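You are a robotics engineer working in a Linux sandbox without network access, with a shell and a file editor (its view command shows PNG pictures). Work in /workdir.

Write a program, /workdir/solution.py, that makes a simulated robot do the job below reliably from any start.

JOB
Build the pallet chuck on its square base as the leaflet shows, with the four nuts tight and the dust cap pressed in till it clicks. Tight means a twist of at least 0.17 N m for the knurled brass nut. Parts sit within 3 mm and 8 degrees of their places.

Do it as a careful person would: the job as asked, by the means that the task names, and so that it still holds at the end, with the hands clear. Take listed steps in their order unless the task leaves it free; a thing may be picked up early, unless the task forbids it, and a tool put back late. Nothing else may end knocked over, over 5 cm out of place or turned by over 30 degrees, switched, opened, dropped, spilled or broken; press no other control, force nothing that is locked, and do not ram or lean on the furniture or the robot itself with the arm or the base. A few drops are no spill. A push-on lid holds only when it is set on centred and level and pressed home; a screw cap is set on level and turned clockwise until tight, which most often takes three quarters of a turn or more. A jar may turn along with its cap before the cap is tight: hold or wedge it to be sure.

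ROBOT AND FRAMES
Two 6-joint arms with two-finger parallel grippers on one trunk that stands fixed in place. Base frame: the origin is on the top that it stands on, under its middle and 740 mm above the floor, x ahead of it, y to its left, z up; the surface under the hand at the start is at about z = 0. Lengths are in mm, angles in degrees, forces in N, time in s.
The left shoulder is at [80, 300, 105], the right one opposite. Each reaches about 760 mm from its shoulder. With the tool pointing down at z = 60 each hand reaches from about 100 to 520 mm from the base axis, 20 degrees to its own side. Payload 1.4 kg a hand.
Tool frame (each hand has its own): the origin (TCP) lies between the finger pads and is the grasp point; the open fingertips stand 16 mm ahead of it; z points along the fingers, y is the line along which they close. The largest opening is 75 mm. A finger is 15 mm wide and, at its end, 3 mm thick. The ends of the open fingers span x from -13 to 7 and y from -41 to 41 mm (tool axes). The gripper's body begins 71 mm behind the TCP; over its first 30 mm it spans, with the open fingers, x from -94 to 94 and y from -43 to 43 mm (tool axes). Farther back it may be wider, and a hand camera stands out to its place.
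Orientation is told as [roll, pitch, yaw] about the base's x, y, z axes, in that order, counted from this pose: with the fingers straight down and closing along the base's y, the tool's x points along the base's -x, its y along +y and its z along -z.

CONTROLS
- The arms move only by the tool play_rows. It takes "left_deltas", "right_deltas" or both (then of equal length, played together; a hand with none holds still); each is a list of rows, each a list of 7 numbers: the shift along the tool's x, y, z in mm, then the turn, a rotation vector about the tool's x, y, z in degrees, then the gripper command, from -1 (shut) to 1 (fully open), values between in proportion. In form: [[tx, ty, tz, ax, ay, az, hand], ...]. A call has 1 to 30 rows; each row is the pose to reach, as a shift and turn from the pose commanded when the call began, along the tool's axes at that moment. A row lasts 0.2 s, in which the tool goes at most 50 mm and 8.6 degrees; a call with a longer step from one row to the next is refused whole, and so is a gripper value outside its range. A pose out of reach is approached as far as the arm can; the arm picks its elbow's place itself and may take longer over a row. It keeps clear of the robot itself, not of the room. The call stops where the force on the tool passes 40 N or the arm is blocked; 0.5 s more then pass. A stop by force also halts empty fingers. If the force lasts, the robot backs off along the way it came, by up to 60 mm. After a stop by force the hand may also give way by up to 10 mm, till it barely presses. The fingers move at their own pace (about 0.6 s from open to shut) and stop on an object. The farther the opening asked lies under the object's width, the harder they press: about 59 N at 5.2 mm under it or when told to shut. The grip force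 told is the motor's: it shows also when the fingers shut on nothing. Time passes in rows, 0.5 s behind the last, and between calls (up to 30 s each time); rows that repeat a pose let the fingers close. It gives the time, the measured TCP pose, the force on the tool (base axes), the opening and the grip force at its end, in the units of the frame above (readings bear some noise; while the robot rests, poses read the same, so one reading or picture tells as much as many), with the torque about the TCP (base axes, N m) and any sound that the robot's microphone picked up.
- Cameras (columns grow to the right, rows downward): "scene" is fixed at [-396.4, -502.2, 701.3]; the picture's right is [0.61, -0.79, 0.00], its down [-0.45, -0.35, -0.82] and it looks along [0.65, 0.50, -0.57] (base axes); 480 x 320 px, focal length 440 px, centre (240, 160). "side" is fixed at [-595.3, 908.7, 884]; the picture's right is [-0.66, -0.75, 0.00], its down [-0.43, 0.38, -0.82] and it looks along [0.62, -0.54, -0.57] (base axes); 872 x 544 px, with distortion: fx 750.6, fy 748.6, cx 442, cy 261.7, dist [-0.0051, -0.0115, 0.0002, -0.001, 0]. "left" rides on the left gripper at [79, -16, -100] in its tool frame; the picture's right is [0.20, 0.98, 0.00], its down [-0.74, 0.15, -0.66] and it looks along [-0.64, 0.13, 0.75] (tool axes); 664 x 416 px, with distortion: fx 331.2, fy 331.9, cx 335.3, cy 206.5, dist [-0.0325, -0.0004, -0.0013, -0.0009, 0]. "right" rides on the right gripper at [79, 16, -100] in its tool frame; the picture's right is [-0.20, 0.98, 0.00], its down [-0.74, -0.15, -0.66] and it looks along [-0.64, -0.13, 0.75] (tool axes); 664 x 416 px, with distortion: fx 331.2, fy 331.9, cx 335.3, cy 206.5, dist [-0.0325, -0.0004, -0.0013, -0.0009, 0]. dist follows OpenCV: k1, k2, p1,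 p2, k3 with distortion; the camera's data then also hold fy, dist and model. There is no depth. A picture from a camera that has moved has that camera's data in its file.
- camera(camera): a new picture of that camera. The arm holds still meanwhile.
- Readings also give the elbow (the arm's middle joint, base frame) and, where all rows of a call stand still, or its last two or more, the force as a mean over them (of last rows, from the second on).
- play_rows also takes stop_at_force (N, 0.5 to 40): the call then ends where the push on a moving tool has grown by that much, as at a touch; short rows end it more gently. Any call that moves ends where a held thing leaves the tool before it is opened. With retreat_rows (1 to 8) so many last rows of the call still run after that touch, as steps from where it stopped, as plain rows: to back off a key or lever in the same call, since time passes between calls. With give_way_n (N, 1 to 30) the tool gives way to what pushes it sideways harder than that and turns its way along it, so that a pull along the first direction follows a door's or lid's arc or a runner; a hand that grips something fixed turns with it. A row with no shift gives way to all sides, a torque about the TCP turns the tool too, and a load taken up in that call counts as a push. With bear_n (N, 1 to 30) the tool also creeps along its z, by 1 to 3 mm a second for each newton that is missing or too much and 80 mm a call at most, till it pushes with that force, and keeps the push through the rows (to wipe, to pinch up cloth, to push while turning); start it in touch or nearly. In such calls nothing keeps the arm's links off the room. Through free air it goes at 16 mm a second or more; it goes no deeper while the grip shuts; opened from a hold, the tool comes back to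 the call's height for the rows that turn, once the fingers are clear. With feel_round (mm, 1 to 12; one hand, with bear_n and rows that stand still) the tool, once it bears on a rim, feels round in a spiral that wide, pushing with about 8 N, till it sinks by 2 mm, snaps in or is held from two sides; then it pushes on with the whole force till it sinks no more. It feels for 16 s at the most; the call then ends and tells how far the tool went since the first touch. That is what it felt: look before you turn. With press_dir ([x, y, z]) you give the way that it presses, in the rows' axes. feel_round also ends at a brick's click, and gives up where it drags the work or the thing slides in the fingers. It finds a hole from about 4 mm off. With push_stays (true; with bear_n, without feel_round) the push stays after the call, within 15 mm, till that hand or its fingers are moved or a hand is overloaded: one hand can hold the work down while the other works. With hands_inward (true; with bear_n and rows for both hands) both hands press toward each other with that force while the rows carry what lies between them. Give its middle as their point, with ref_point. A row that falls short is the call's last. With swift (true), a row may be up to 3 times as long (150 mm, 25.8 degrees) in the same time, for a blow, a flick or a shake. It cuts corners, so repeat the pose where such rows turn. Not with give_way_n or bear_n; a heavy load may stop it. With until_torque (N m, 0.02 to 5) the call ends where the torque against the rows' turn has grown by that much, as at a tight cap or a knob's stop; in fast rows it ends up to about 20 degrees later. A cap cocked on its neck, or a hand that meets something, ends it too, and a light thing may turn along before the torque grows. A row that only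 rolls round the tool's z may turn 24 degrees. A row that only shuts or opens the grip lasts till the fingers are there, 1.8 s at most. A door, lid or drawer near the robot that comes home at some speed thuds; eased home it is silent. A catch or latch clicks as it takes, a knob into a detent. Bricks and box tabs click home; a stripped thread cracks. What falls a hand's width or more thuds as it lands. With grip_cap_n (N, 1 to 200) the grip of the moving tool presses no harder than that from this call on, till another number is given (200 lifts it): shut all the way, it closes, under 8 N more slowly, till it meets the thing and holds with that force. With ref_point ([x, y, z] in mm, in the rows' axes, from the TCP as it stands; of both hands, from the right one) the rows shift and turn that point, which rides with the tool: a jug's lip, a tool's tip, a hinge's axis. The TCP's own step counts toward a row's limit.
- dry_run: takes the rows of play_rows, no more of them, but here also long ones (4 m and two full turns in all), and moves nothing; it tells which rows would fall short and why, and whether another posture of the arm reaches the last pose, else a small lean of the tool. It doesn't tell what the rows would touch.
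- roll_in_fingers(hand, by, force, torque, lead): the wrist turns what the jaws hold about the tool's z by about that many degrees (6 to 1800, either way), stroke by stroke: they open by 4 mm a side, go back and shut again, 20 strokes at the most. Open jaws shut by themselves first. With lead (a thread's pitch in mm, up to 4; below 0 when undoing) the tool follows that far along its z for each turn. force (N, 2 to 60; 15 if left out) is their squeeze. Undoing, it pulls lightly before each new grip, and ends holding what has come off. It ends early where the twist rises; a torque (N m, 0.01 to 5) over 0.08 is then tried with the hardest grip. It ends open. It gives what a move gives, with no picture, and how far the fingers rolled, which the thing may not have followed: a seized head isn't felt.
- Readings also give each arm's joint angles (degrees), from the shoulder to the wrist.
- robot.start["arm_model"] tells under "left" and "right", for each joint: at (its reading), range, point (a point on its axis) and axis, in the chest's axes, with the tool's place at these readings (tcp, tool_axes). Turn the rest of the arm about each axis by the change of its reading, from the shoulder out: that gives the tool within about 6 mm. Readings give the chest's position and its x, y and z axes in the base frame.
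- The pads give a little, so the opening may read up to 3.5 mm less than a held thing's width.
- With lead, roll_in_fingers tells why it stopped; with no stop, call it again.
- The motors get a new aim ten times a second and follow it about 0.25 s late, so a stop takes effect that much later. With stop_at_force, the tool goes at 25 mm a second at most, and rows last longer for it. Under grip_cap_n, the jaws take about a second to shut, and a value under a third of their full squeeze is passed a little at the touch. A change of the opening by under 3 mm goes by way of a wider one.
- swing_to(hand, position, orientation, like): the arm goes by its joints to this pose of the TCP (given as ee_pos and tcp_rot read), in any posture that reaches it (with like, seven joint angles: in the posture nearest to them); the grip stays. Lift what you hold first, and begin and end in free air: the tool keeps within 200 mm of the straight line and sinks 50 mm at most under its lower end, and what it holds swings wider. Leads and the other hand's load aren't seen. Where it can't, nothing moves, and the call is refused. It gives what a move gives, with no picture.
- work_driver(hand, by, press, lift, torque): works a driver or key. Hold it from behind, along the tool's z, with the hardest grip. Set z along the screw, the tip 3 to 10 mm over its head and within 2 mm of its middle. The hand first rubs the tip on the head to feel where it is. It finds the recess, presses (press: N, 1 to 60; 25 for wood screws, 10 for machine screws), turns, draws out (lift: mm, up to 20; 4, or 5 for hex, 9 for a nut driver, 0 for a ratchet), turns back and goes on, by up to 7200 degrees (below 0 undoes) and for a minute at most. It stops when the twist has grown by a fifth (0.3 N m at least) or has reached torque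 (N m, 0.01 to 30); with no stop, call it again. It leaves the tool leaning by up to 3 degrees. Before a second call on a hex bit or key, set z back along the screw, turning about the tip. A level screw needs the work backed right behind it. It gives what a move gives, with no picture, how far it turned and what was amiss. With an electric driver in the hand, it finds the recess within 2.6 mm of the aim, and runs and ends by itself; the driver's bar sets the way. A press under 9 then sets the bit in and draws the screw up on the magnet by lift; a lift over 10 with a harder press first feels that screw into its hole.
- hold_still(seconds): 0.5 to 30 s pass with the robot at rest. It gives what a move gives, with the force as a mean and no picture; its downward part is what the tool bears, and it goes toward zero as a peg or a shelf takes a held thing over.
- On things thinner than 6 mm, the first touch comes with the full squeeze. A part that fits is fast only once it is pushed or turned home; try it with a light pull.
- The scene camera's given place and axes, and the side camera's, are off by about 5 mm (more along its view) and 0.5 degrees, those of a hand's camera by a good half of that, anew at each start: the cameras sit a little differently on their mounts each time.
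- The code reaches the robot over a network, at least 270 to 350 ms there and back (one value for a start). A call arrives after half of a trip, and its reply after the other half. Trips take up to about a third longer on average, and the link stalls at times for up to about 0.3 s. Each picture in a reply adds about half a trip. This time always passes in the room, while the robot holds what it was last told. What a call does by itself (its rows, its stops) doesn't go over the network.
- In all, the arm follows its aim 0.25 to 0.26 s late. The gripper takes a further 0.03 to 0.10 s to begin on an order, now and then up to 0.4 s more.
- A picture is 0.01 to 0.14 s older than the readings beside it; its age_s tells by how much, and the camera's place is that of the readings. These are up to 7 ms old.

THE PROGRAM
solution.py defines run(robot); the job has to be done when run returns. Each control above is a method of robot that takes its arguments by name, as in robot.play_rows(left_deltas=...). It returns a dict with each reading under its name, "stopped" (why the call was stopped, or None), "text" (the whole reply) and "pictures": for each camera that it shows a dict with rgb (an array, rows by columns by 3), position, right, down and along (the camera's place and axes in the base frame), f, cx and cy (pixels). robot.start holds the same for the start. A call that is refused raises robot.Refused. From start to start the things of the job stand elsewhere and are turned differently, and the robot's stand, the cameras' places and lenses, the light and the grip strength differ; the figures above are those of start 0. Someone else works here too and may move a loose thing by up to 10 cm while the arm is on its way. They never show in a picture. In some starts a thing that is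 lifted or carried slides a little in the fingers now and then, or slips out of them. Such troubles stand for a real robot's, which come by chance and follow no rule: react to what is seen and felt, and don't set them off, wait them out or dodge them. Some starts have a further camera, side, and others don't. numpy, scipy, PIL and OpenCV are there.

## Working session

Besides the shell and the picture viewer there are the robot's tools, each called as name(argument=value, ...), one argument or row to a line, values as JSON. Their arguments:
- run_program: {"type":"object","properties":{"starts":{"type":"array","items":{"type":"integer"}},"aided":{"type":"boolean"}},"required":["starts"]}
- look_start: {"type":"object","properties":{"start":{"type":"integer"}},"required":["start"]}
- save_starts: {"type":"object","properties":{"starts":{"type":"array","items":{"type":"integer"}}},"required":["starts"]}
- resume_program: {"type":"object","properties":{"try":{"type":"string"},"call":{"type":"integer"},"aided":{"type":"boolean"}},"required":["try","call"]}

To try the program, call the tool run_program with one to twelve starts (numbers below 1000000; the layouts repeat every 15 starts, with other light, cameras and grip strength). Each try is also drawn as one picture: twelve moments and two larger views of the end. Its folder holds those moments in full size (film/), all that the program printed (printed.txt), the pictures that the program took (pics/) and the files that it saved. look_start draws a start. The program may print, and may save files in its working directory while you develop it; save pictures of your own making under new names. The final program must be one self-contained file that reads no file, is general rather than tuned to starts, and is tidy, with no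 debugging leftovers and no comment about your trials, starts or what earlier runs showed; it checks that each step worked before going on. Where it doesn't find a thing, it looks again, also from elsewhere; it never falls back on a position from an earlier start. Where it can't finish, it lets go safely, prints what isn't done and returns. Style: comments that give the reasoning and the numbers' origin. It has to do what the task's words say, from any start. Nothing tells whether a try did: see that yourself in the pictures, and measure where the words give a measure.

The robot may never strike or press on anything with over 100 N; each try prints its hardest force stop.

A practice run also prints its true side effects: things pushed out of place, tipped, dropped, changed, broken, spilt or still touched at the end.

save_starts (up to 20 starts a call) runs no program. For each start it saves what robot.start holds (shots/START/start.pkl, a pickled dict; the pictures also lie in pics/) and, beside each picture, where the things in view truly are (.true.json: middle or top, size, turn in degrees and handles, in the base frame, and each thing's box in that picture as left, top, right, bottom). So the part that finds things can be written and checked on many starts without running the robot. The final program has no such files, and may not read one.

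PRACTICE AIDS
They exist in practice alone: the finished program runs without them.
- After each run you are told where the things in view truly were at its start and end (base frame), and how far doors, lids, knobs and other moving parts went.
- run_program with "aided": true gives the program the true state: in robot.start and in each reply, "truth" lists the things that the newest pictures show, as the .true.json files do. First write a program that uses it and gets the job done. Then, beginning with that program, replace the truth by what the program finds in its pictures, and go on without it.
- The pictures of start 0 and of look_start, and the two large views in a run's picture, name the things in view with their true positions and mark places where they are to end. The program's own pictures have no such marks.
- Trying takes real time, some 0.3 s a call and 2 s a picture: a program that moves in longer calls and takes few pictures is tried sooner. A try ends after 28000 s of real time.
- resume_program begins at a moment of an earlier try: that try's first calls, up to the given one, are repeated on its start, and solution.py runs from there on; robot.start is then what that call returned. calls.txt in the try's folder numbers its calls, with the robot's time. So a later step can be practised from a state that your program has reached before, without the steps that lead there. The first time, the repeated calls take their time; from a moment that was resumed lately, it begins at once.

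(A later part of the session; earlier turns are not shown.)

```bash
cd /workdir && cat src/d_arm.py src/f_job.py
```

```text
# ---------------------------------------------------------------------------------- arms

class Linkage:
    """Closed-form kinematics of one arm, with the sizes from the robot's arm model.

    A posture q is (swing, shoulder, elbow, wrist pitch, wrist lean, roll). It is zero with
    the upper arm upright, the forearm ahead and the fingers down; the joints turn about
    z, y, y, y, x and z. Points in the arm's plane are complex: height + i * reach.
    """
    AXES = np.eye(3)[[2, 1, 1, 1, 0, 2]]
    ZERO = np.array([0., 0., 90., 90., 90., 0.])  # the joints' readings in that posture

    def __init__(self, model, chest):
        real = [i for i, axis in enumerate(model['axis']) if any(axis)]
        at, limits, points, axes = (np.array(model[key], float)[real]
                                    for key in ('at', 'range', 'point', 'axis'))
        moved, joints, signs = shift(*chest), [], []
        for point, axis, angle, own in zip(points, axes, self.ZERO - at, self.AXES):
            joints.append(apply(moved, point))
            signs.append(np.sign(moved[:3, :3] @ axis @ own))
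            moved = moved @ about(point, turn(*unit(axis) * angle))
        self.limits = np.sort((limits - self.ZERO[:, None]) * np.array(signs)[:, None]).T
        self.limits[0, 2] = -62  # the elbow is straight, and so of no use, at -76
        self.foot = joints[0] * [1, 1, 0]
        wrist = np.r_[joints[5][:2], joints[4][2]]  # where the last two axes cross
        self.hand = shift(*apply(moved, model['tcp']) - wrist) @ DOWN
        plane = [complex(p[2], p[0] - self.foot[0]) for p in (*joints[1:4], wrist)]
        self.links = np.diff(plane, prepend=0)

    def joints(self, q):
        """The shoulder, the elbow, the wrist's pitch joint and the wrist's centre."""
        plane = np.cumsum(self.links * np.exp(1j * np.radians(np.cumsum([0, *q[1:4]]))))
        swing = math.radians(q[0])
        return self.foot + np.array([plane.imag * math.cos(swing),
                                     plane.imag * math.sin(swing), plane.real]).T

    def forward(self, q):
        pose = turn(z=q[0]) @ turn(y=q[1] + q[2] + q[3]) @ turn(x=q[4]) @ turn(z=q[5])
        pose[:3, 3] = self.joints(q)[3]
        return pose @ self.hand

    def inverse(self, pose):
        """The elbow-up posture, whatever the joints' limits; None if it is too far."""
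        wrist = pose @ inv(self.hand)
        x, y, z = wrist[:3, 3] - self.foot
        swing = bearing((x, y))
        rest = turn(z=-swing) @ wrist
        pitch = math.atan2(rest[0, 2], rest[2, 2])
        mount, upper, fore, last = self.links
        span = complex(z, math.hypot(x, y)) - mount - last * cmath.exp(1j * pitch)
        cosine = (abs(span) ** 2 + abs(upper) ** 2 - abs(fore) ** 2) / (2 * abs(span * upper))
        if abs(cosine) >= 1:
            return None
        shoulder = cmath.phase(span / upper) - math.acos(cosine)
        forearm = cmath.phase((span - upper * cmath.exp(1j * shoulder)) / fore)
        return np.array([swing, *np.degrees([
            shoulder, forearm - shoulder, pitch - forearm,
            -math.asin(max(-1, min(1, rest[1, 2]))), math.atan2(rest[1, 0], rest[1, 1])])])

    def margin(self, q):
        """How far a posture is from the nearest joint limit."""
        return -90. if q is None else min((q - self.limits[0]).min(), (self.limits[1] - q).min())


class Flaws:
    """How an arm truly lies, given its motors' posture. Its numbers are fitted to pictures."""
    # Usual value and spread of: the six joints' zeros, the sag of the four joints that bear
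    # weight, the swing's backlash, the foot's shift and tilt, the fingertips' shift, and
    # the camera's turn about them.
    USUAL, SPREAD = np.array(
        [(0, .5), (0, .8), (0, 1), (0, 3), (0, 2), (0, 3), (.3, .3), (.25, .4), (.6, .5), (.75, .4),
         (.1, .05), (0, 1.5), (0, 1.5), (1, 1.5), (0, .25), (-.65, .35),
         (0, .6), (0, .6), (-.7, 1), (0, .3), (0, .3), (0, .3)]).T

    def __init__(self, linkage, home, numbers):
        self.linkage, self.home, self.numbers = linkage, home, numbers
        self.zeros, self.sags, self.backlash, foot, tilt, tips, camera = np.split(
            numbers, [6, 10, 11, 14, 16, 19])
        self.foot, self.tips, self.camera = turn(*tilt), shift(*tips), turn(*camera)
        # The reading of the TCP's place is right in the home posture.
        off = linkage.forward(home) - self.tool(home)
        self.foot = shift(*off[:3, 3] + foot) @ self.foot

    def changed(self, change):
        return Flaws(self.linkage, self.home, self.numbers + change)

    def bends(self, q):
        """By how much each joint is off: sag goes with the level lever of what it bears."""
        upper, fore, hand, lean, roll = np.radians([*np.cumsum(q[1:4]), *q[4:]])
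        wrist = -math.sin(hand) - .1 * math.cos(roll)
        elbow = math.cos(fore - .24) + .3 * wrist
        levers = (.9 * math.sin(upper) + .55 * elbow, elbow, wrist,
                  .2 * math.sin(roll) - math.sin(lean))
        return self.zeros + [0, *self.sags * levers, 0]

    def tool(self, q, slack=0.):
        """slack, from -1 to 1, is where the swing's motor stands in its backlash."""
        q = q + self.bends(q)
        q[:1] -= slack * self.backlash
        return self.foot @ self.linkage.forward(q) @ self.tips

    def posture(self, tool):
        """The motors' posture for a true pose of the tool, or None if it is out of reach."""
        true = self.linkage.inverse(inv(self.foot) @ tool @ inv(self.tips))
        if true is None:
            return None
        q = true - self.bends(true - self.bends(true))
        return q if self.linkage.margin(q) > 1 else None


class Arm:
    """One arm with its camera. Callers deal in true poses of the tool, or in postures."""

    def __init__(self, robot, name, sounds):
        self.robot, self.name, self.reply, self.sounds = robot, name, robot.start, sounds
        self.side = 1 if name == 'left' else -1
        self.linkage = Linkage(robot.start['arm_model'][name], robot.start['chest position'])
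        self.q = self.aim = self.linkage.inverse(self.read())  # as read, and as commanded
        self.flaws = Flaws(self.linkage, self.q, Flaws.USUAL)
        self.slack, self.hang = 0., np.zeros(6)
        self.in_step = True  # whether aim is just what the robot holds as its command
        self.asked, self.force = 75., 200  # the opening and the squeeze that the fingers are told
        self.held = None  # the Thing in the fingers, with its pose in the tool frame
        self.caution = 0.  # by how much elbow_room has proved too generous
        self.find_camera(robot.start['pictures'][name])

    def read(self):
        pose = shift(*self.reply[self.name + '_ee_pos'])
        pose[:3, :3] = Rotation.from_euler('xyz', self.reply[self.name + '_tcp_rot'],
                                           degrees=True).as_matrix()
        return pose @ DOWN

    @property
    def tool(self):
        return self.flaws.tool(self.q, self.slack)

    @property
    def opening(self):
        return self.reply[self.name + '_gripper_width']

    @property
    def push(self):
        return self.reply[self.name + '_wrist_force'][2]

    @property
    def twist(self):
        """The torque against a clockwise turn, in N m."""
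        return self.reply[self.name + '_moment'][2]

    def find_camera(self, picture):
        """The camera sits up to 7 mm off its given place; the open fingers show where."""
        given = shift(*picture['position'])
        given[:3, :3] = Rotation.from_matrix(
            np.transpose([picture[axis] for axis in ('right', 'down', 'along')])).as_matrix()
        view = View(picture, inv(self.read()) @ given)
        rows = np.array([(*a + (b - a) * t, *unit(b - a), 1)
                         for line in fingers(FINGER, self.opening) for a, b in zip(line, line[1:])
                         for t in np.linspace(0, 1, int(3 + norm(b - a) / 3.5))[1:-1]])
        shifts = np.vstack([square(10, .75).reshape(-1, 3) + z * UP for z in range(-14, 15, 2)])
        shifts = shifts @ view.pose[:3, :3].T
        scores = view.agreement(rows, np.eye(4), shifts, cv2.GaussianBlur(view.grain, (0, 0), 1.5))
        seen, _ = view.align(rows, shift(*shifts[scores.argmax()]), (8, 8, 8, .5, .5, .5),
                             (6, 4, 3, 2, 2))
        self.mount = view.pose = shift(*-seen[:3, 3]) @ view.pose
        view.block_hand(0)
        self.window = view  # in the tool frame: what shows past the shut fingers

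    def camera(self, q, slack, flaws):
        return flaws.tool(q, slack) @ flaws.camera @ self.mount

    def look(self):
        picture = self.robot.camera(camera=self.name)['pictures'][self.name]
        view = View(picture, self.mount, self.window.wood)
        view.block_hand(self.opening)
        view.shot = Shot(self, self.q, self.slack)
        view.pose = view.shot.pose()
        return view

    def note(self, reply):
        """Takes in the readings of a reply."""
        self.reply, before = reply, self.q
        self.sounds += re.findall(r'\b(click|snap|pop)', reply['text'])
        q = self.linkage.inverse(self.read())
        self.q = self.aim if q is None else q
        self.slack = np.clip(self.slack + (self.q[0] - before[0]) / .1, -1, 1)

    def steps(self, postures, pace=45, sweep=8):
        """Postures from the first to the last, near enough to each other to be rows."""
        steps = []
        for a, b in zip(postures, postures[1:]):
            poses = [self.linkage.forward(q) for q in np.linspace(a, b, 6)]
            sixes = 5 * np.array([between(*pair) for pair in zip(poses, poses[1:])])
            count = max(norm(sixes[:, :3], axis=1).max() / pace,
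                        norm(sixes[:, 3:], axis=1).max() / sweep)
            steps += list(np.linspace(a, b, 2 + int(count))[1:])
        return steps

    def play(self, postures, pace=45, swift=False):
        """Goes through postures; pace is the way per row."""
        steps = self.steps([self.aim, *postures], pace, 25 if swift else 8)
        for begin in range(0, len(steps), 30):
            start, some = self.linkage.forward(self.aim), steps[begin:begin + 30]
            rows = [[*map(float, between(start, self.linkage.forward(q))),
                     float(self.asked / 37.5 - 1)] for q in some]
            try:
                reply = self.robot.play_rows(**{self.name + '_deltas': rows},
                                             grip_cap_n=self.force, swift=swift)
            except self.robot.Refused as refusal:
                raise Trouble(f'a move was refused: {refusal}') from None
            self.aim = some[-1]
            self.note(reply)
            if reply['stopped'] or 'out of reach' in reply['text']:
                self.aim, self.in_step = self.q, False
                if 'meet the robot' in reply['text']:
                    self.caution = min(self.caution + 3, 9)
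                raise Trouble(f'the {self.name} arm stopped: {reply["stopped"] or "out of reach"}')

    def fall_in_step(self):
        """Rows count from the last command, which a stop changes; swing_to sets it anew."""
        pose = self.linkage.forward(self.aim)
        angles = Rotation.from_matrix((pose @ DOWN)[:3, :3]).as_euler('xyz', degrees=True)
        try:
            self.note(self.robot.swing_to(
                hand=self.name, position=pose[:3, 3].tolist(), orientation=angles.tolist(),
                like=list(self.reply[self.name + '_joint angles'])))
            self.in_step = True
        except self.robot.Refused:
            pass  # the command is only a little off, and the next journey tries again

    def reach(self, tool):
        q = self.flaws.posture(tool)
        if q is None:
            raise Trouble(f'{tool[:3, 3].round()} is out of the {self.name} arm\'s reach')
        return q

    def elbow_room(self, q, opening):
        """How much nearer the hand may come to the robot, to about 5 mm. The distances
        that the robot keeps are read off its dry runs: from the gripper's body, its camera
        and its fingers to the upper arm's axis and to a slab inside each arm's foot."""
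        shoulder, elbow = self.linkage.joints(q)[:2]
        points = apply(self.linkage.forward(q), [(-40, 0, -84), (82, -18 * self.side, -145),
                                                 (-2, opening / 2, 3), (-2, -opening / 2, 3)])
        along, upper = unit(elbow - shoulder), points - shoulder
        upper -= np.outer(np.maximum(upper @ along, 0), along)
        feet = np.maximum(abs(abs(points) - abs(self.linkage.foot)) - [10, 80, 53], 0)
        gaps = norm([upper, feet], axis=2) - [[118, 68, 56, 56], [102, 32, 39, 39]]
        return gaps.min() - self.caution

    def eased(self, tool):
        """The posture for a pose in free air. If it takes that, the fingers are tilted
        outward to reach it, and the hand is moved outward to keep off the arm."""
        out = unit((tool[:3, 3] - self.linkage.foot) * [1, 1, 0])
        for way in range(0, 150, 5):
            tilted = (self.flaws.posture(shift(*out * way) @ about(
                tool[:3, 3], turn(*np.cross(out, UP) * tilt)) @ tool) for tilt in range(0, 50, 3))
            q = next((q for q in tilted if q is not None), None)
            if q is None or self.elbow_room(q, max(self.opening, self.asked)) > 10:
                return q
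        return None

    def perch(self, swing, radius, roll, z=170):
        """The posture with the fingers down at a place given from the arm's own foot."""
        return self.eased(shift(*self.linkage.foot) @ turn(z=swing) @ shift(radius, 0, z)
                          @ turn(z=roll) @ DOWN)

    def hang_free(self, share=1.):
        """Notes by how much the arm, with its load, hangs off its command in free air."""
        self.hang = self.hang + share * (self.aim - self.q - self.hang)

    def line(self, tool, pace=20):
        """Goes straight to a pose. What the arm now lies off its command is made up for, but
        only 4 mm more than in free air: more is no friction but a touch, and would press. An
        empty hand is allowed 10 sideways, which the friction takes at full reach."""
        start = self.tool
        six = between(start, tool)
        lag = self.linkage.forward(self.aim) - self.linkage.forward(self.q + self.hang)
        lag = norm(lag[:3, 3] * (1 if self.held else [.4, .4, 1]))
        trim = self.hang + (self.aim - self.q - self.hang) * 4 / max(4, lag)
        trim[:1] += self.slack * self.flaws.backlash
        shares = np.linspace(0, 1, 2 + int(max(norm(six[:3]) / 12, norm(six[3:]) / 7)))[1:-1]
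        way = [self.flaws.posture(start @ step(six * share)) for share in shares]
        self.play([q + trim for q in way + [self.reach(tool)] * 2 if q is not None], pace)

    def settle(self, tool, tolerance, free=False):
        """The joints stick and slip by a millimetre, so corrects till the readings agree.
        Returns the miss that is left. free: the pose lies in free air."""
        for tries in range(8):
            miss = norm((tool - self.tool)[:3, 3] * [1, 1, .4])
            there = miss < tolerance * (1 + tries / 8)
            if free and (there or tries < 3):
                self.hang_free(.5)  # each reading has the friction in it, one way or the other
            if there or tries == 7:
                return miss
            self.line(tool)

    def rub(self, tool, stretch):
        """Circles round a pose on one stretch of a spiral, 1 mm wider with each turn. Sideways
        the arm is as soft as 0.2 N/mm, so a part that finds its hole meanwhile stays in it."""
        radii = np.sqrt(4 + .75 * (28 * stretch + np.arange(28)))  # 2.4 mm from row to row
        way = [self.flaws.posture(shift(*apply(turn(z=360 * radius), (radius, 0, 0))) @ tool)
               for radius in radii] + [self.reach(tool)] * 2
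        self.play([q + self.hang for q in way if q is not None])

    def grip(self, opening, force=200):
        self.asked, self.force = min(opening, 75.), force
        self.play([self.aim])

    def lift(self, rise):
        """Slowly up; but in one go after a stop, as rows that end too near the robot are void."""
        q = self.eased(shift(z=rise) @ self.tool)
        if q is not None and self.in_step:
            self.line(self.flaws.tool(q), 9)
        elif q is not None:
            self.play([q])

    def let_go(self):
        """Takes the strain off first, or the arm would spring aside as the fingers open."""
        self.hang = np.zeros(6)
        if self.asked == 0:
            self.play([self.q], 8)
            self.held = None
            self.grip(self.opening + 5)
        self.lift(25)


class Shot:
    """Where an arm stood for a picture."""

    def __init__(self, arm, q, slack):
        self.arm, self.q, self.slack = arm, q, slack
        self.fix = np.eye(4)  # what is known to be amiss in this one picture
        back = inv(self.pose())
        # How the camera moves, in its own frame, with a hundredth of each of the flaws.
        self.nudges = np.array([back @ arm.camera(q, slack, arm.flaws.changed(change))
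                                for change in .01 * np.eye(len(Flaws.USUAL))])

    def pose(self):
        return self.fix @ self.arm.camera(self.q, self.slack, self.arm.flaws)


# -------------------------------------------------------------------------------- planning

TIP = shift(7, 0, 16.5)  # the fingertips' corner on the camera's side, in the tool frame

# A step of the leaflet. seats: the parts' poses on the base. entry: the height at which a
# part first meets what guides it. The fingers close on `width`, `rim` beside the part's axis
# and with their tips `low` above its underside, and they squeeze with `force`.
Step = namedtuple('Step', 'kind seats entry width rim low force')
NUTS = Step(NUT, [shift(*xy, 76) for xy in STUDS], 81, 22, 0, 2, 30)
CAPPING = Step(CAP, [shift(z=77)], 85, 22, 0, 11, 40)
STEPS = (
    Step(SEAL, [shift(z=22)], 32, 14.3, 41.7, 0, 30),
    Step(SPRING, [shift(*xy, 21.7) for xy in POCKETS], 32, 12, 0, 13, 30),
    Step(BARREL, [shift(z=26)], 32, 15, 41, 21, 200),
    Step(PISTON, [shift(z=47.3)], 60, 28, 0, 11, 200),
    Step(CAGE, [shift(z=57)], 72, 40, 0, 4, 40),
    Step(COVER, [shift(z=60.2)], 81, 58, 0, 11, 200),
    NUTS,
    Step(KEY, [turn(z=90 * i) @ shift(45, 0, 64.3) for i in range(4)], 70.3, 12, 0, 11, 40),
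    CAPPING)

# take: the tool's pose in the thing's frame. seat: where that frame is to go, on the base.
Plan = namedtuple('Plan', 'cost arm thing take width seat')


class Planner(Bench):
    """Chooses the arm, the hold and the way."""
    BEARABLE = 150  # a plan that costs more has the hand 13 mm deep in something

    def __init__(self, robot):
        super().__init__(robot)
        self.shunned = []  # (arm, posture) in which the present part has given trouble

    @staticmethod
    def holds(step):
        """The ways to hold a part: (tool's pose in the part's frame, width, cost). Far
        places take fingers that are tilted outward, and those at an arm's foot inward."""
        for tilt in (0, 8, 16, 24, 32, 38, -12, -24, -33, -40):
            low = step.low + 12.4 * math.sin(math.radians(max(0, -tilt)))  # the tip's width
            ahead = max(tilt / 12, -tilt / 30) - 7.5  # keeps the pads across the part's axis
            for yaw, rim in product((0, 90) if step.kind is KEY else [0], {step.rim, -step.rim}):
                yield (turn(z=yaw) @ shift(ahead, rim, low) @ turn(y=-tilt) @ DOWN @ inv(TIP),
                       20 if yaw else step.width, (tilt / 12) ** 2 + 2 * (tilt < 0))

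    def strain(self, arm, tool, rise, opening, without):
        """What speaks against a pose of the tool that is come to from `rise` above."""
        low = arm.flaws.posture(tool)
        high = None if low is None else arm.flaws.posture(shift(z=rise) @ tool)
        if high is None:
            return math.inf
        margin = min(arm.linkage.margin(low), arm.linkage.margin(high))
        joints = arm.linkage.joints(low)
        links = np.linspace(*joints[[0, 3], :2], 20)  # as seen from above
        room = min(arm.elbow_room(low, opening), arm.elbow_room(high, opening))
        body = hand_points(arm, opening)
        points = np.vstack([apply(tool, body), joints[2:]])
        gaps = self.clearance(points, without)
        # Away from the fingertips, the top itself is in the way too; the wrist's joints are fat.
        girth = np.r_[5 * (body[:, 2] < -15) + 3 * (body[:, 2] < -60), 55, 55]
        gaps = np.where(girth, np.minimum(gaps, points[:, 2]) - girth, gaps)
        return (max(0, 8 - margin) ** 2 / 4 + max(0, 4 - gaps.min()) ** 2 / 2
                + (max(0, 18 - room) / 3) ** 2
                + (max(0, 105 - norm(links, axis=1).min()) / 8) ** 2  # the camera pole
                + (low[5] / 90) ** 2
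                + (norm(tool[:2, 3] - arm.linkage.foot[:2]) / 450) ** 2
                + sum(8 * math.exp(-(norm(low - q) / 25) ** 2)
                      for other, q in self.shunned if other is arm))

    def plan(self, step, things, seats, rise, skews=(0,)):
        """The easiest way for one arm to bring one of the things to one of the seats."""
        period = step.kind.period or 15
        turns = [turn(z=yaw) for yaw in range(0, 360, period)]
        # The cover is square, but its ring may be gripped at any heading.
        headings = skews if step.kind is KEY else range(0, period, 15)
        seats, plans = [seat @ same for seat in seats for same in turns], []
        for arm, heading, (hold, width, cost) in product(self.arms, headings, self.holds(step)):
            hold, cost = turn(z=heading) @ hold, cost + abs(heading) / 3 * (step.kind is KEY)
            take, thing, same = min(
                ((self.strain(arm, thing.pose @ same @ hold, 18, width + 14, thing), thing, same)
                 for thing in things for same in turns), key=first)
            if take < math.inf:
                put, seat = min(
                    ((self.strain(arm, self.base.pose @ seat @ hold, rise, width + 3, thing), seat)
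                     for seat in seats), key=first)
                plans.append(Plan(cost + take + put, arm, thing, same @ hold, width,
                                  seat @ inv(same)))
        return min(plans, key=first, default=Plan(math.inf, *[None] * 5))

    def free_spots(self, kind, ideal, without=None):
        """A few bare places near a point that have room for a part, as poses on the base."""
        points = square(240, 12).reshape(-1, 3) + ideal * [1, 1, 0]
        room = np.minimum(self.clearance(points + 5 * UP, without), self.bareness(points))
        room -= kind.shape.radius
        costs = norm((points - ideal)[:, :2], axis=1) - 6 * np.minimum(room, 30)
        costs[room < 5], spots = math.inf, []
        while len(spots) < 6 and costs.min() < math.inf:
            spots.append(points[costs.argmin()])
            costs[norm(points - spots[-1], axis=1) < 60] = math.inf
        return [inv(self.base.pose) @ shift(*spot) for spot in spots]

    def route(self, step, things, seats, detour):
        """The plan for the next carry, and whether it ends on the base. A part that no one
        hold brings there with ease is first set down between the arms."""
        # The finger inside the seal meets the boss, so the seal is let go from there.
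        seats = [upright(seat, step.entry) if step.kind is SEAL else seat for seat in seats]
        rise = self.passing(step) - seats[0][2, 3]
        direct = self.plan(step, things, seats, rise)
        routes = [(direct.cost, direct, True)]
        if direct.cost > 16 and detour:
            spots = self.free_spots(step.kind, np.array([240, 0, 0]))
            for spot in [spot @ turn(z=yaw) for spot in spots
                         for yaw in range(0, step.kind.period or 1, 45)][:16]:
                # On this leg a key block may as well be taken askew, by its corners.
                there = self.plan(step, things, [spot], 30, skews=(0, -22, 22))
                onward = self.plan(step, [Thing(step.kind, self.base.pose @ spot)], seats, rise)
                routes.append((there.cost + onward.cost + 8, there, False))
        cost, plan, final = min(routes, key=first)
        if cost > self.BEARABLE:
            raise Trouble(f'no arm can get at the {step.kind.name}')
        say('PLAN', step.kind.name, cost, direct.cost, final, plan.arm.name, plan.thing.pose[:2, 3], 180 - tilt_of(plan.take), plan.width)  # dev
        return plan, final

    def handy_spots(self, arm, kind, near, without=None):
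        """Free places between a point and where an arm moves best, at all headings."""
        ideal = (near + arm.linkage.foot + [280, 0, 0]) / 2
        return [spot @ turn(z=yaw) for spot in self.free_spots(kind, ideal, without)
                for yaw in range(0, 360, 15)]

    def righting(self, thing, ends):
        """The plan to tip a fallen part up by a quarter turn. It is taken with the fingers
        tilted one way and set down with them tilted the other, as far as the top lets them; it
        tips the last 9 degrees by itself. If there is no room for that, it is laid where there
        is. ends: the turns about the upright after which it looks the same."""
        shape, plans, over = thing.kind.shape, [], tilt_of(thing.pose) > 160
        middle = apply(thing.pose, shape.middle)
        waist = shape.height / 2 + 4  # where it is gripped, along its axis
        if not small(thing.kind):  # by the disc, and there is no mistaking its top
            waist, ends = shape.prisms[0].high - 3, [0]
        ways = [(-36, 45, 0), (43, -38, 180)] + [
            (tilt, tilt, yaw) for tilt in (0, 20, 36, -30)
            for yaw in ([0] if tilt_of(thing.pose) > 115 else (0, 90))]
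        for arm, end in product(self.arms, range(0, 360, 30) if over else ends):
            spots = self.handy_spots(arm, thing.kind, middle, thing)
            pose, holds = about(middle, turn(z=end)) @ thing.pose, []
            x, y, z = apply(pose, waist * UP)
            z = max(z, shape.lowest(pose) + 10)  # tilted fingers reach 9 below their pads' middle
            for taken, given, yaw in ways:
                level = shift(x, y, z - 2 * (taken == 0)) @ turn(
                    z=bearing(pose[:, 0 if over else 2]) + yaw)
                holds.append(inv(pose) @ level @ turn(y=-taken) @ DOWN @ shift(-1, 0, -10))
                stance = turn(y=taken - given) @ inv(level) @ pose
                _, ys, zs = apply(stance, shape.rims[:, :3]).T
                stance, width = shift(z=-zs.min()) @ stance, np.ptp(ys)
                cost = self.strain(arm, pose @ holds[-1], 18, width + 14, thing)
                for spot in spots if cost < self.BEARABLE else []:
                    there = self.base.pose @ spot @ stance
                    put = self.strain(arm, there @ holds[-1], 30, width + 6, thing)
                    if taken == given and put < self.BEARABLE:  # the next hold counts too
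                        put += 15 + self.strain(arm, there @ holds[0], 18, 40, thing)
                    elif over:
                        anew = holds[-1] @ about(10 * UP, turn(y=given - taken))
                        put += self.strain(arm, there @ anew, 18, 40, thing)
                    plans.append((cost + put, pose,
                                  Plan(cost + put, arm, thing, holds[-1], width, spot @ stance)))
        if not plans:
            raise Trouble(f'no arm can get at the fallen {thing.kind.name}')
        _, thing.pose, plan = min(plans, key=first)
        say('RIGHT', plan.cost, plan.arm.name, 180 - tilt_of(thing.pose @ plan.take), tilt_of(plan.seat), plan.width, (self.base.pose @ plan.seat)[:3, 3])  # dev
        return plan

    @staticmethod
    def passing(step):
        """The height at which a part arrives over its seat; rings stay above the studs."""
        return 91 if step.rim else step.entry + 12

    def stroke(self, nut):
        """The longest clockwise stroke round a nut: the arm, and its tool's poses on the nut."""
        strokes = []
        for arm, (hold, _, cost) in product(self.arms, self.holds(NUTS)):
            pose = self.base.pose @ upright(nut.pose, 70)
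            ahead, takes = bearing(pose[:3, 3] - arm.linkage.foot) - yaw_of(pose), []
            for yaw in range(120, -121, -12):
                take = turn(z=ahead + yaw) @ hold
                takes = takes + [take] if self.strain(arm, pose @ take, 26, 36, nut) < 12 else []
                strokes.append((cost - len(takes), arm, takes))
        _, arm, takes = min(strokes, key=first)
        if len(takes) < 3:
            raise Trouble('no arm has room to turn the nut')
        return arm, takes
```

```bash
cd /workdir && cat src/g_job.py
```

```text
# -------------------------------------------------------------------------------- handling

class Handler(Planner):
    """Picks parts and puts them down, watching them and the base all the while."""

    def __init__(self, robot):
        super().__init__(robot)
        self.stance = np.eye(4)  # how the held part can be put on the top

    @staticmethod
    def toppled(view, kind, fit, others):
        """Whether a small part that fits poorly as it stood has since been knocked over."""
        if fit.score > .5 or not small(kind):
            return False
        poses = [shift(*fit.pose[:3, 3] - kind.shape.lowest(lie) * UP) @ lie for lie in lies(kind)]
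        standing, lying = (
            view.search(kind.shape, [pose for pose in poses if (tilt_of(pose) > 45) == fallen],
                        square(20, 1), (2, 2, 1, 1, 1, 4), others, tries=3).score
            for fallen in (False, True))
        return lying > max(standing, fit.score) + .15

    def pick(self, step, plan):
        arm, thing, kind = plan.arm, plan.thing, step.kind
        others = self.solids(thing)
        tips = apply(thing.pose @ plan.take, FINGER[1:3] + [0, 0, 3.5])
        way = UP if thing.fallen else thing.pose[:3, 2]
        above = max(apply(thing.pose, kind.shape.rims[:, :3]) @ way) - min(tips @ way) + 4
        arm.asked, arm.force = min(75, plan.width + 14), 200
        self.travel(arm, arm.eased(shift(*way * (above + 12)) @ thing.pose @ plan.take))
        for rise, shifts, least, tolerance in ((above, square(13, .6), .3, 2),
                                               (0, square(2, .5), .25, .7)):
            view, level = arm.look().tinted(kind), shift(*thing.pose[:2, 3], thing.rests)
            lie = shift(*-thing.pose[:3, 3]) @ thing.pose
            spin, yaws = (5, (0, -14, 14)) if kind.period or abs(lie[2, 2]) < .7 else (.01, [0])
            fit = view.search(Stack([(kind.shape, lie)]), [level @ turn(z=yaw) for yaw in yaws],
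                              shifts, (3, 3, .7, .3, .3, spin), others, tries=3)
            trace('pick', view, [(kind.shape, fit.pose @ lie)], fit, between(thing.pose, fit.pose @ lie))  # dev
            if fit.score < least or not thing.fallen and self.toppled(view, kind, fit, others):
                self.forget(thing)
                raise Trouble(f'the {kind.name} is not where it was')
            thing.pose = upright(fit.pose, fit.pose[2, 3]) @ lie
            if arm.settle(shift(*way * rise) @ thing.pose @ plan.take, tolerance, rise > 0) > 5:
                self.forget(thing)
                raise Trouble(f'the hand does not get to the {kind.name}')
        arm.grip(0, step.force)
        say('grip', between(thing.pose @ plan.take, arm.tool), state(arm))  # dev
        self.forget(thing)
        # The pads give by up to 3.5 mm, and a key block held askew is up to 7 mm wider.
        if not -4 < arm.opening - plan.width < (9 if kind is KEY else 3):
            raise Trouble(f'the fingers missed the {kind.name}')
        arm.held = Thing(kind, inv(plan.take))
        arm.held.pose[::2, 3] = (inv(arm.tool) @ thing.pose)[::2, 3]  # the pads centre it in y
        self.stance = shift(*-plan.seat[:2, 3]) @ plan.seat if thing.fallen else np.eye(4)
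        arm.lift(30)
        arm.hang_free()
        self.see_held(arm, arm.look(), fresh=True)

    def see_held(self, arm, view, fresh=False):
        """Finds how the part lies in the fingers. As they shut it may roll along the pads;
        later it may slide down between them, and turn about their line."""
        kind, part = arm.held.kind, arm.tool @ arm.held.pose
        if arm.opening < 5:
            raise Trouble(f'the {kind.name} has slipped out of the fingers')
        if tilt_of(self.stance) > 1:
            return  # a fallen part is only put down again, by feel
        pivot = arm.tool @ shift(z=10)
        pivot = pivot @ turn(y=bearing((part[:3, 2] @ pivot[:3, :3])[[2, 0]])) @ DOWN
        shape = Stack([(kind.shape, inv(pivot) @ part)])
        others = [(Hull(finger), arm.tool) for finger in
                  fingers(np.vstack([FINGER, FINGER_ROOT]), arm.opening + 2.5 * (kind is SPRING))]
        others.append((self.built(), self.base.pose))
        seen = view.unblocked().tinted(kind)
        lean = .3 if kind.shape.radius < 15 else 1.5
        # Too little shows of a spring to move it far on.
        roll, angles = (1.2, [0]) if kind is SPRING else (5, [0, -4, 4, -8, 8])
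        xs, zs = (np.arange(-roll, roll + .1, .4), [0]) if fresh else (
            [-1, 0, 1], np.arange(-12, 6, .5))
        still = seen.fit(shape, pivot, (.5, .15, .2, lean, 1, lean), others)
        moved = seen.search(shape, [pivot @ turn(y=angle) for angle in angles],
                            np.array([x * pivot[:3, 0] + z * UP for x in xs for z in zs]),
                            (1, .15, .3 if fresh else 2, lean, 2, lean), others, tries=3)
        fit = moved if moved.score > still.score + (0 if fresh else .07) else still
        trace('held', view, [(shape, fit.pose)], fit, still.score, between(pivot, fit.pose))  # dev
        arm.held.pose = inv(arm.tool) @ fit.pose @ shape[0][1]

    def see_base(self, arm, view):
        """Measures the base anew, as this camera sees it; tells if it is still about there."""
        others = [(arm.held.kind.shape, arm.tool @ arm.held.pose)] if arm.held else []
        built = self.built()
        for shifts, yaws in ((square(4, .5), [0]), (square(16, 1), range(-12, 13, 4))):
            fit = view.search(built, [upright(self.base.pose, 0) @ turn(z=yaw) for yaw in yaws],
                              shifts, (3, 3, 2, .3, .3, 2), others)
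            trace('base', view, [(built, fit.pose)] + others, fit, between(self.base.pose, fit.pose))  # dev
            if fit.shown < .15:
                return True  # the held part hides it, so there is nothing to learn
            if fit.score > .42:
                self.base.pose = fit.pose
                return True
        return False

    def find_base(self, arm):
        """Looks for the base, with all that is on it, as far as it may have been moved."""
        built, old = self.built(), upright(self.base.pose, 0)
        for view in self.circle(arm, old[:3, 3] + 40 * UP, (0, -70, 70)):
            fit = view.search(built, [old @ turn(z=yaw) for yaw in range(-48, 49, 8)],
                              square(120, 2.5), (5, 5, 2, .3, .3, 5), tries=4, reaches=(6, 4, 3, 2))
            trace('refind', view, [(built, fit.pose)], fit, between(self.base.pose, fit.pose))  # dev
            if fit.score > .45 and fit.shown > .3:
                self.base.pose = fit.pose
                return

    def observe(self, arm):
        view = arm.look()
        if arm.held:
            self.see_held(arm, view)
        if not self.see_base(arm, view):
            self.find_base(arm)
            raise Trouble('the base is not where it was')
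        return view

    def over(self, arm, seat, z):
        """The tool's pose that has the held part over its seat, at a height on the base."""
        return self.base.pose @ shift(z=z - seat[2, 3]) @ seat @ inv(arm.held.pose)

    def height(self, arm):
        return (inv(self.base.pose) @ arm.tool @ arm.held.pose)[2, 3]

    def approach(self, step, arm, seat):
        if step.kind is COVER:  # held over the base, the cover hides all of it
            self.travel(arm, arm.eased(self.over(arm, seat, 105) @ shift(0, 110 * arm.side, 0)))
            self.observe(arm)
        self.travel(arm, arm.reach(self.over(arm, seat, self.passing(step))) + arm.hang)
        self.observe(arm)
        if step.rim:
            arm.settle(self.over(arm, seat, self.passing(step) - 3), 2)
            arm.settle(self.over(arm, seat, 52), 1)
        arm.settle(self.over(arm, seat, step.entry + 6), 1, free=True)

    def sink(self, arm, seat, bottom):
        """Lowers the held part, rubbing where it stops too high; tells if it got down."""
        rubs = []  # the heights at which it was rubbed on the present obstacle
        for _ in range(30):
            before = self.height(arm)
            if before < bottom + .5:
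                break
            arm.line(self.over(arm, seat, max(before - 4, bottom - 1.5)), 3)
            say('down', self.height(arm), offset(self, arm, seat), state(arm))  # dev
            if before - self.height(arm) < .5:
                rubs = [z for z in rubs if z < before + 3]
                if before < bottom + 2 or len(rubs) == 3:
                    break
                # Pressed by less, the part skims over its hole; by more, it does not slide.
                arm.rub(self.over(arm, seat, before - 4.5), len(rubs))
                rubs.append(before)
                say('rub', self.height(arm), offset(self, arm, seat), state(arm))  # dev
        return self.height(arm) < bottom + 2.5

    def insert(self, step, arm, seat):
        self.approach(step, arm, seat)
        # The cap's catch holds it up halfway, till it is pressed.
        bottom = step.entry - 4.5 if step.kind is CAP else seat[2, 3]
        for aside in (0, 1.5, -1.5, 3):  # the camera is least sure along its line of sight
            self.observe(arm)
            sight = unit((inv(self.base.pose) @ arm.tool)[:2, 0])
            aim = shift(*aside * sight) @ seat
            arm.settle(self.over(arm, aim, step.entry + 2.5), .4, free=True)
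            say('above', self.height(arm), offset(self, arm, seat), state(arm))  # dev
            if self.sink(arm, aim, bottom):
                return
            arm.line(self.over(arm, seat, step.entry + 6))
        raise Trouble(f'the {step.kind.name} does not go in')

    def set_down(self, arm, spot):
        """Puts the held part on the top, by feel: something may have been moved there."""
        kind, ground = arm.held.kind, spot[2, 3]
        self.travel(arm, arm.eased(self.over(arm, spot, ground + 36)))
        self.see_held(arm, arm.look())
        for _ in range(12):
            left = self.height(arm) - ground
            arm.line(self.over(arm, spot, ground + left - np.clip(left - 4, 3.5, 12)), 4)
            say('down', self.height(arm), state(arm))  # dev
            if self.height(arm) - ground > left - .7:
                break
        pose = arm.tool @ arm.held.pose
        if self.height(arm) - ground > 12:
            row, column = ((pose[:2, 3] - self.CORNER[:2]) / self.CELL).astype(int)
            self.bare[row - 8:row + 9, column - 8:column + 9] = False
            raise Trouble(f'something stands where the {kind.name} was to go')
        arm.let_go()
        tip = min((tilt_of(pose) - tilt for tilt in tilts(kind)), key=abs)
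        foot = min(apply(pose, kind.shape.rims[:, :3]), key=itemgetter(2))
        pose = about(foot, turn(*unit(np.cross(pose[:3, 2], UP)) * tip)) @ pose
        self.loose.append(Thing(kind, shift(z=-kind.shape.lowest(pose)) @ pose))
        self.trail = []

    def relay(self, step, plan):
        """Moves a part to another place on the top, and returns it as it is there."""
        self.pick(step, plan)
        self.set_down(plan.arm, plan.seat)
        return self.loose[-1]

    def set_aside(self, arm):
        """Puts a part that could not be fitted on a free place, for a new hold."""
        kind, hold = arm.held.kind, inv(arm.held.pose)
        spots = [spot @ self.stance for spot in self.handy_spots(arm, kind, arm.tool[:3, 3])]
        if not spots:
            raise Trouble(f'there is no room to put the {kind.name} down')
        self.set_down(arm, min(spots, key=lambda spot: self.strain(
            arm, self.base.pose @ spot @ hold, 30, arm.opening + 6, None)))


# ------------------------------------------------------------------------------------- job

class Job(Handler):
    """Goes through the leaflet, checks each step, and starts it afresh after any trouble."""
    TRIES, TROUBLES = 9, 45  # for one action, and in all: past these it is a lost cause
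    SEATED = 70.55  # a nut's height on the cover
    TIGHT = .28  # N m beyond the friction: the .17 asked for and the reading's scatter

    def __init__(self, robot):
        super().__init__(robot)
        self.troubles = 0
        self.friction = {arm: [] for arm in self.arms}  # twists read on nuts that turn freely

    def persist(self, action, *arguments):
        self.shunned = []
        for tries in range(self.TRIES):
            try:
                if tries:
                    self.recover()
                else: checkpoint(self)  # dev
                return action(*arguments)
            except Trouble as trouble:
                say('TROUBLE', trouble, self.active.q)  # dev
                self.troubles += 1
                if (tries + 1 == self.TRIES or self.troubles > self.TROUBLES
                        or isinstance(trouble, Hopeless)):
                    raise
                print(f'Trying again: {trouble}.')
                self.shunned.append((self.active, self.goal))

    def recover(self):
        """Leaves the working hand empty and in free air."""
        arm = self.active
        if arm.held:
            here, taken = arm.tool[:3, 3] * [1, 1, 0], self.trail[-1]
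            self.trail = list(np.linspace(here, taken, 2 + int(norm(here - taken) / 220)))
            arm.grip(0, arm.force)  # empty fingers now shut all the way
        if arm.held and arm.opening > 5:
            arm.lift(25)
            self.set_aside(arm)
        else:
            arm.let_go()

    def free_seats(self, step):
        return [seat for seat in step.seats if not any(
            thing.kind is step.kind and thing.gap(seat) < 5 for thing in self.fitted)]

    def confirm(self, kind, seat, view):
        """Counts a part as fitted if the view shows it in its seat."""
        thing = Thing(kind, seat)
        self.fitted.append(thing)
        if self.see_base(view.shot.arm, view):
            fit = view.tinted(kind).search(
                kind.shape, [self.base.pose @ seat], np.outer(range(*leeway(kind))[2:], UP),
                (.4, .4, 1.5, 2, 2, 2), self.solids(thing))
            trace('done', view, [(kind.shape, fit.pose)], fit, between(self.base.pose @ seat, fit.pose))  # dev
            least = .7 if kind is SEAL else self.SHOWS  # hung up on the boss, half of it still fits
            if fit.score > least and fit.shown > .25 and self.sits(kind, fit.pose, seat):
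                self.trail = []
                return True
        self.fitted.remove(thing)
        return False

    def look_round(self, step, near, least=.36):
        """Looks for a lost part round a point, and notes it as loose or fitted."""
        kind, seats = step.kind, self.free_seats(step)
        pose = self.hunt(kind, near, seats, least)
        if pose is None:
            return False
        say('FOUND', kind.name, pose[:3, 3], tilt_of(pose))  # dev
        self.finds.append(apply(pose, kind.shape.middle))
        seats = [seat for seat in seats if self.sits(kind, pose, seat)]
        if seats:
            self.fitted.append(Thing(kind, seats[0]))
        else:
            level = pose[2, 3] < 4 and tilt_of(pose) < (12 if small(kind) else 6)
            self.loose.append(Thing(kind, upright(pose, 0) if level else pose))
        return True

    def seek(self, step):
        """Looks all over for a lost part, each time from elsewhere and content with less."""
        middle = self.base.pose[:3, 3]
        for aside, least in zip(ASIDES, (.36, .31, .26)):
            views = self.masked(step.kind, self.sweep(*aside))
            spots = islice(self.suspects(step.kind, views, middle, self.SPAN, (10, 24)), 3)
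            if any(self.look_round(step, spot, least) for spot in (middle, *spots)):
                return
        raise Hopeless(f'a {step.kind.name} is nowhere to be seen')

    def standing(self, step):
        """The loose parts of a step that stand upright; if none does, one is stood up. What
        lies on the work is in the others' way, and so comes first."""
        things = [thing for thing in self.loose if thing.kind is step.kind]
        things = [thing for thing in things if self.base.gap(thing.pose) < 90] or things
        for ends in [(0, 180)] + [[0]] * 4:  # either end may be its top, till one is chosen
            if not all(thing.fallen for thing in things):
                return [thing for thing in things if not thing.fallen]
            things = [self.relay(step, self.righting(things[0], ends))]
        raise Trouble(f'there is no room to stand the {step.kind.name} up')

    def fit_part(self, step):
        """Brings one part of a step to its seat."""
        seats = self.free_seats(step)
        while self.trail and self.missing(step.kind):
            self.look_round(step, self.trail.pop(0))
        self.trail = []
        if self.missing(step.kind) == len(seats):
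            self.seek(step)
        if len(self.free_seats(step)) < len(seats):
            return
        plan, final = self.route(step, self.standing(step), seats, detour=True)
        if not final:
            plan, _ = self.route(step, [self.relay(step, plan)], seats, detour=False)
        self.pick(step, plan)
        self.insert(step, plan.arm, plan.seat)
        self.trail = [self.base.pose[:3, 3]]
        plan.arm.let_go()
        if not self.confirm(step.kind, upright(plan.seat, seats[0][2, 3]), plan.arm.look()):
            raise Trouble(f'the {step.kind.name} does not show in its place')

    def see_nut(self, arm, nut):
        """Measures how high a nut is on its stud."""
        view = self.observe(arm)
        fit = view.search(NUT.shape, [self.base.pose @ upright(nut.pose, self.SEATED)],
                          np.outer(np.arange(-1.6, 8, .4), UP), (.1, .1, 3, .3, .3, .01),
                          self.solids(nut))
        trace('nut', view, [(NUT.shape, fit.pose)], fit, (inv(self.base.pose) @ fit.pose)[2, 3], arm.robot.time)  # dev
        height = (inv(self.base.pose) @ fit.pose)[2, 3]
        unturned = nut.pose[2, 3] > self.SEATED + 4.5
        if fit.score < .35:
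            if unturned:
                self.fitted.remove(nut)
                self.trail = [self.base.pose[:3, 3]]
            raise Trouble('the nut does not show on its stud')
        if unturned and height < self.SEATED + 1.5:
            # Its ends look alike, but it takes the thread only one way up.
            self.fitted.remove(nut)
            top = upright(nut.pose, height + NUT.shape.height)
            self.loose.append(Thing(NUT, self.base.pose @ top @ DOWN))
            raise Trouble('the nut has slid down its stud, so it is upside down')
        nut.pose = upright(nut.pose, height)

    def twist(self, arm, nut, takes):
        """Turns a nut with the hardest grip for as long as it resists. Returns the angle, and
        whether it got tight. The wrist gives way by a degree for each .18 N m, so such small
        steps cannot overdo it."""
        friction = max(0, np.median(self.friction[arm] or .2))
        arm.grip(0)
        torques = [0.]
        for angle in range(2, 12 * (len(takes) - 1), 2):
            arm.play([arm.reach(self.base.pose @ nut.pose @ turn(z=-angle) @ takes[0])])
            say('twist', angle, np.array(arm.reply[arm.name + '_moment']) * 100, (arm.q - arm.aim)[5], state(arm))  # dev
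            torques.append(arm.twist - friction)
            if np.average(torques[-2:], weights=(1, 2)) > self.TIGHT:  # one may be a stray
                return angle, True
            if angle >= 8 and np.mean(torques[2:][-4:]) < .06:
                break
        if nut.pose[2, 3] > self.SEATED + 2:
            self.friction[arm] += [torque + friction for torque in torques[1:5]]
        return angle, False

    def screw(self, stud, tight):
        """Turns a stud's nut down stroke by stroke, till it is tight or else just off the
        cover. Tells whether it was tight already."""
        if self.free_seats(NUTS):
            self.fit_part(NUTS)
        nut = min(self.fitted, key=lambda thing: thing.gap(shift(*stud)))
        arm, takes = self.stroke(nut)
        say('STROKE', arm.name, len(takes), 180 - tilt_of(takes[0]))  # dev
        arm.asked, arm.force = 36, 200
        self.travel(arm, arm.reach(shift(z=20) @ self.base.pose @ nut.pose @ takes[0]))
        self.see_nut(arm, nut)
        arm.settle(self.base.pose @ nut.pose @ takes[0], 1.2)
        lead = (len(takes) - 1) * 12 / 360  # of a stroke; the thread's pitch is 1 mm
        stuck = False
        for count in range(int(10 / lead)):
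            left, angle = nut.pose[2, 3] - self.SEATED, 0
            if not tight and left < (2 if stuck else lead + .1):
                break
            # A twist high on the stud tells what the joints' own friction reads.
            if left > 2 and count == 1 or left < (2 if stuck or not count else .5):
                angle, firm = self.twist(arm, nut, takes)
                if firm and left < 2:
                    break
            # A light grip slips before the nut is tight, so these strokes can be swift.
            there, back = ([arm.reach(shift(z=-press) @ self.base.pose @ nut.pose @ take)
                            for take in takes[:-1:2] + takes[-1:]] for press in (2, 0))
            arm.asked, arm.force = 0, 20
            arm.play([arm.aim] + there[1 + angle // 24:], swift=True)
            say('stroke', np.array(arm.reply[arm.name + '_moment']) * 100, state(arm), arm.robot.time)  # dev
            arm.asked, arm.force = 36, 200
            arm.play([arm.aim] + back[-2::-1], swift=True)
            nut.pose = shift(z=-lead) @ nut.pose
            if count % 3 == 2 or left < 2:
                self.see_nut(arm, nut)
                stuck = nut.pose[2, 3] - self.SEATED > left - lead / 3
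        else:
            raise Trouble('the nut does not get tight')
        arm.let_go()
        return tight and not count and angle <= 12

    def tighten_nuts(self):
        """Crosswise, and round again till all four prove tight in a row: each nut that
        squeezes the seal eases the others. The first is left loose at first, as alone it would
        lever the cover up over the barrel's rim."""
        proved = []
        for stud in STUDS * 8:
            proved.append(self.persist(self.screw, stud, bool(proved)))
            if all(proved[-4:]):
                break

    def clicked(self):
        """Whether the cap's catch was heard to take, and not to let go again."""
        return self.sounds[-1:] in (['click'], ['snap'])

    def press_cap(self):
        """Presses the cap down by its knob, ever harder, till the catch is heard."""
        cap, options = self.fitted[-1], []
        for arm, (hold, width, cost), yaw in product(self.arms, self.holds(CAPPING),
                                                     range(0, 360, 15)):
            take = turn(z=yaw) @ shift(z=2) @ hold
            options.append((cost + self.strain(arm, self.base.pose @ cap.pose @ take, 20,
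                                               width + 14, cap), arm, take))
        _, arm, take = min(options, key=first)
        arm.asked, arm.force = CAPPING.width + 14, 200
        self.travel(arm, arm.reach(shift(z=20) @ self.base.pose @ cap.pose @ take))
        self.observe(arm)
        tool = self.base.pose @ cap.pose @ take
        arm.settle(tool, 1)
        arm.grip(0)
        # The arm presses with about 1 N for each mm; at 40 N it would stop by itself.
        for depth in range(6, 61, 3):
            if self.clicked() or arm.push > 35:
                break
            arm.play([arm.reach(shift(z=-depth) @ tool)], 3)
            say('press', depth, between(tool, arm.tool), state(arm))  # dev
        arm.let_go()
        if not self.clicked():
            raise Trouble('the dust cap does not click')

    def build(self):
        """Does the job, and returns what is left undone."""
        undone = [f'{step.kind.name} not fitted' for step in STEPS]
        try:
            self.persist(self.survey)
            for step in STEPS:
                self.sounds.clear()
                while self.free_seats(step):
                    self.persist(self.fit_part, step)
                if step is NUTS:
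                    undone[0] = 'nuts not tight'
                    self.tighten_nuts()
                if step is CAPPING and not self.clicked():
                    undone[0] = 'dust cap not pressed home'
                    self.persist(self.press_cap)
                undone.pop(0)
        except Trouble as trouble:
            print(f'Giving up: {trouble}.')
        return undone

    def stand_clear(self):
        """Puts down what a hand still holds, and takes both hands away from the work."""
        if self.active.held or self.active.asked == 0:
            self.recover()
        for arm in self.arms:
            self.park(arm)


def run(robot):
    job = Job(robot)
    undone = job.build()
    try:
        job.troubles = 0
        job.persist(job.stand_clear)
    except Trouble as trouble:
        undone.append(f'hands not clear ({trouble})')
    print('Not done: ' + ', '.join(undone) + '.' if undone else 'The chuck is built.')
```

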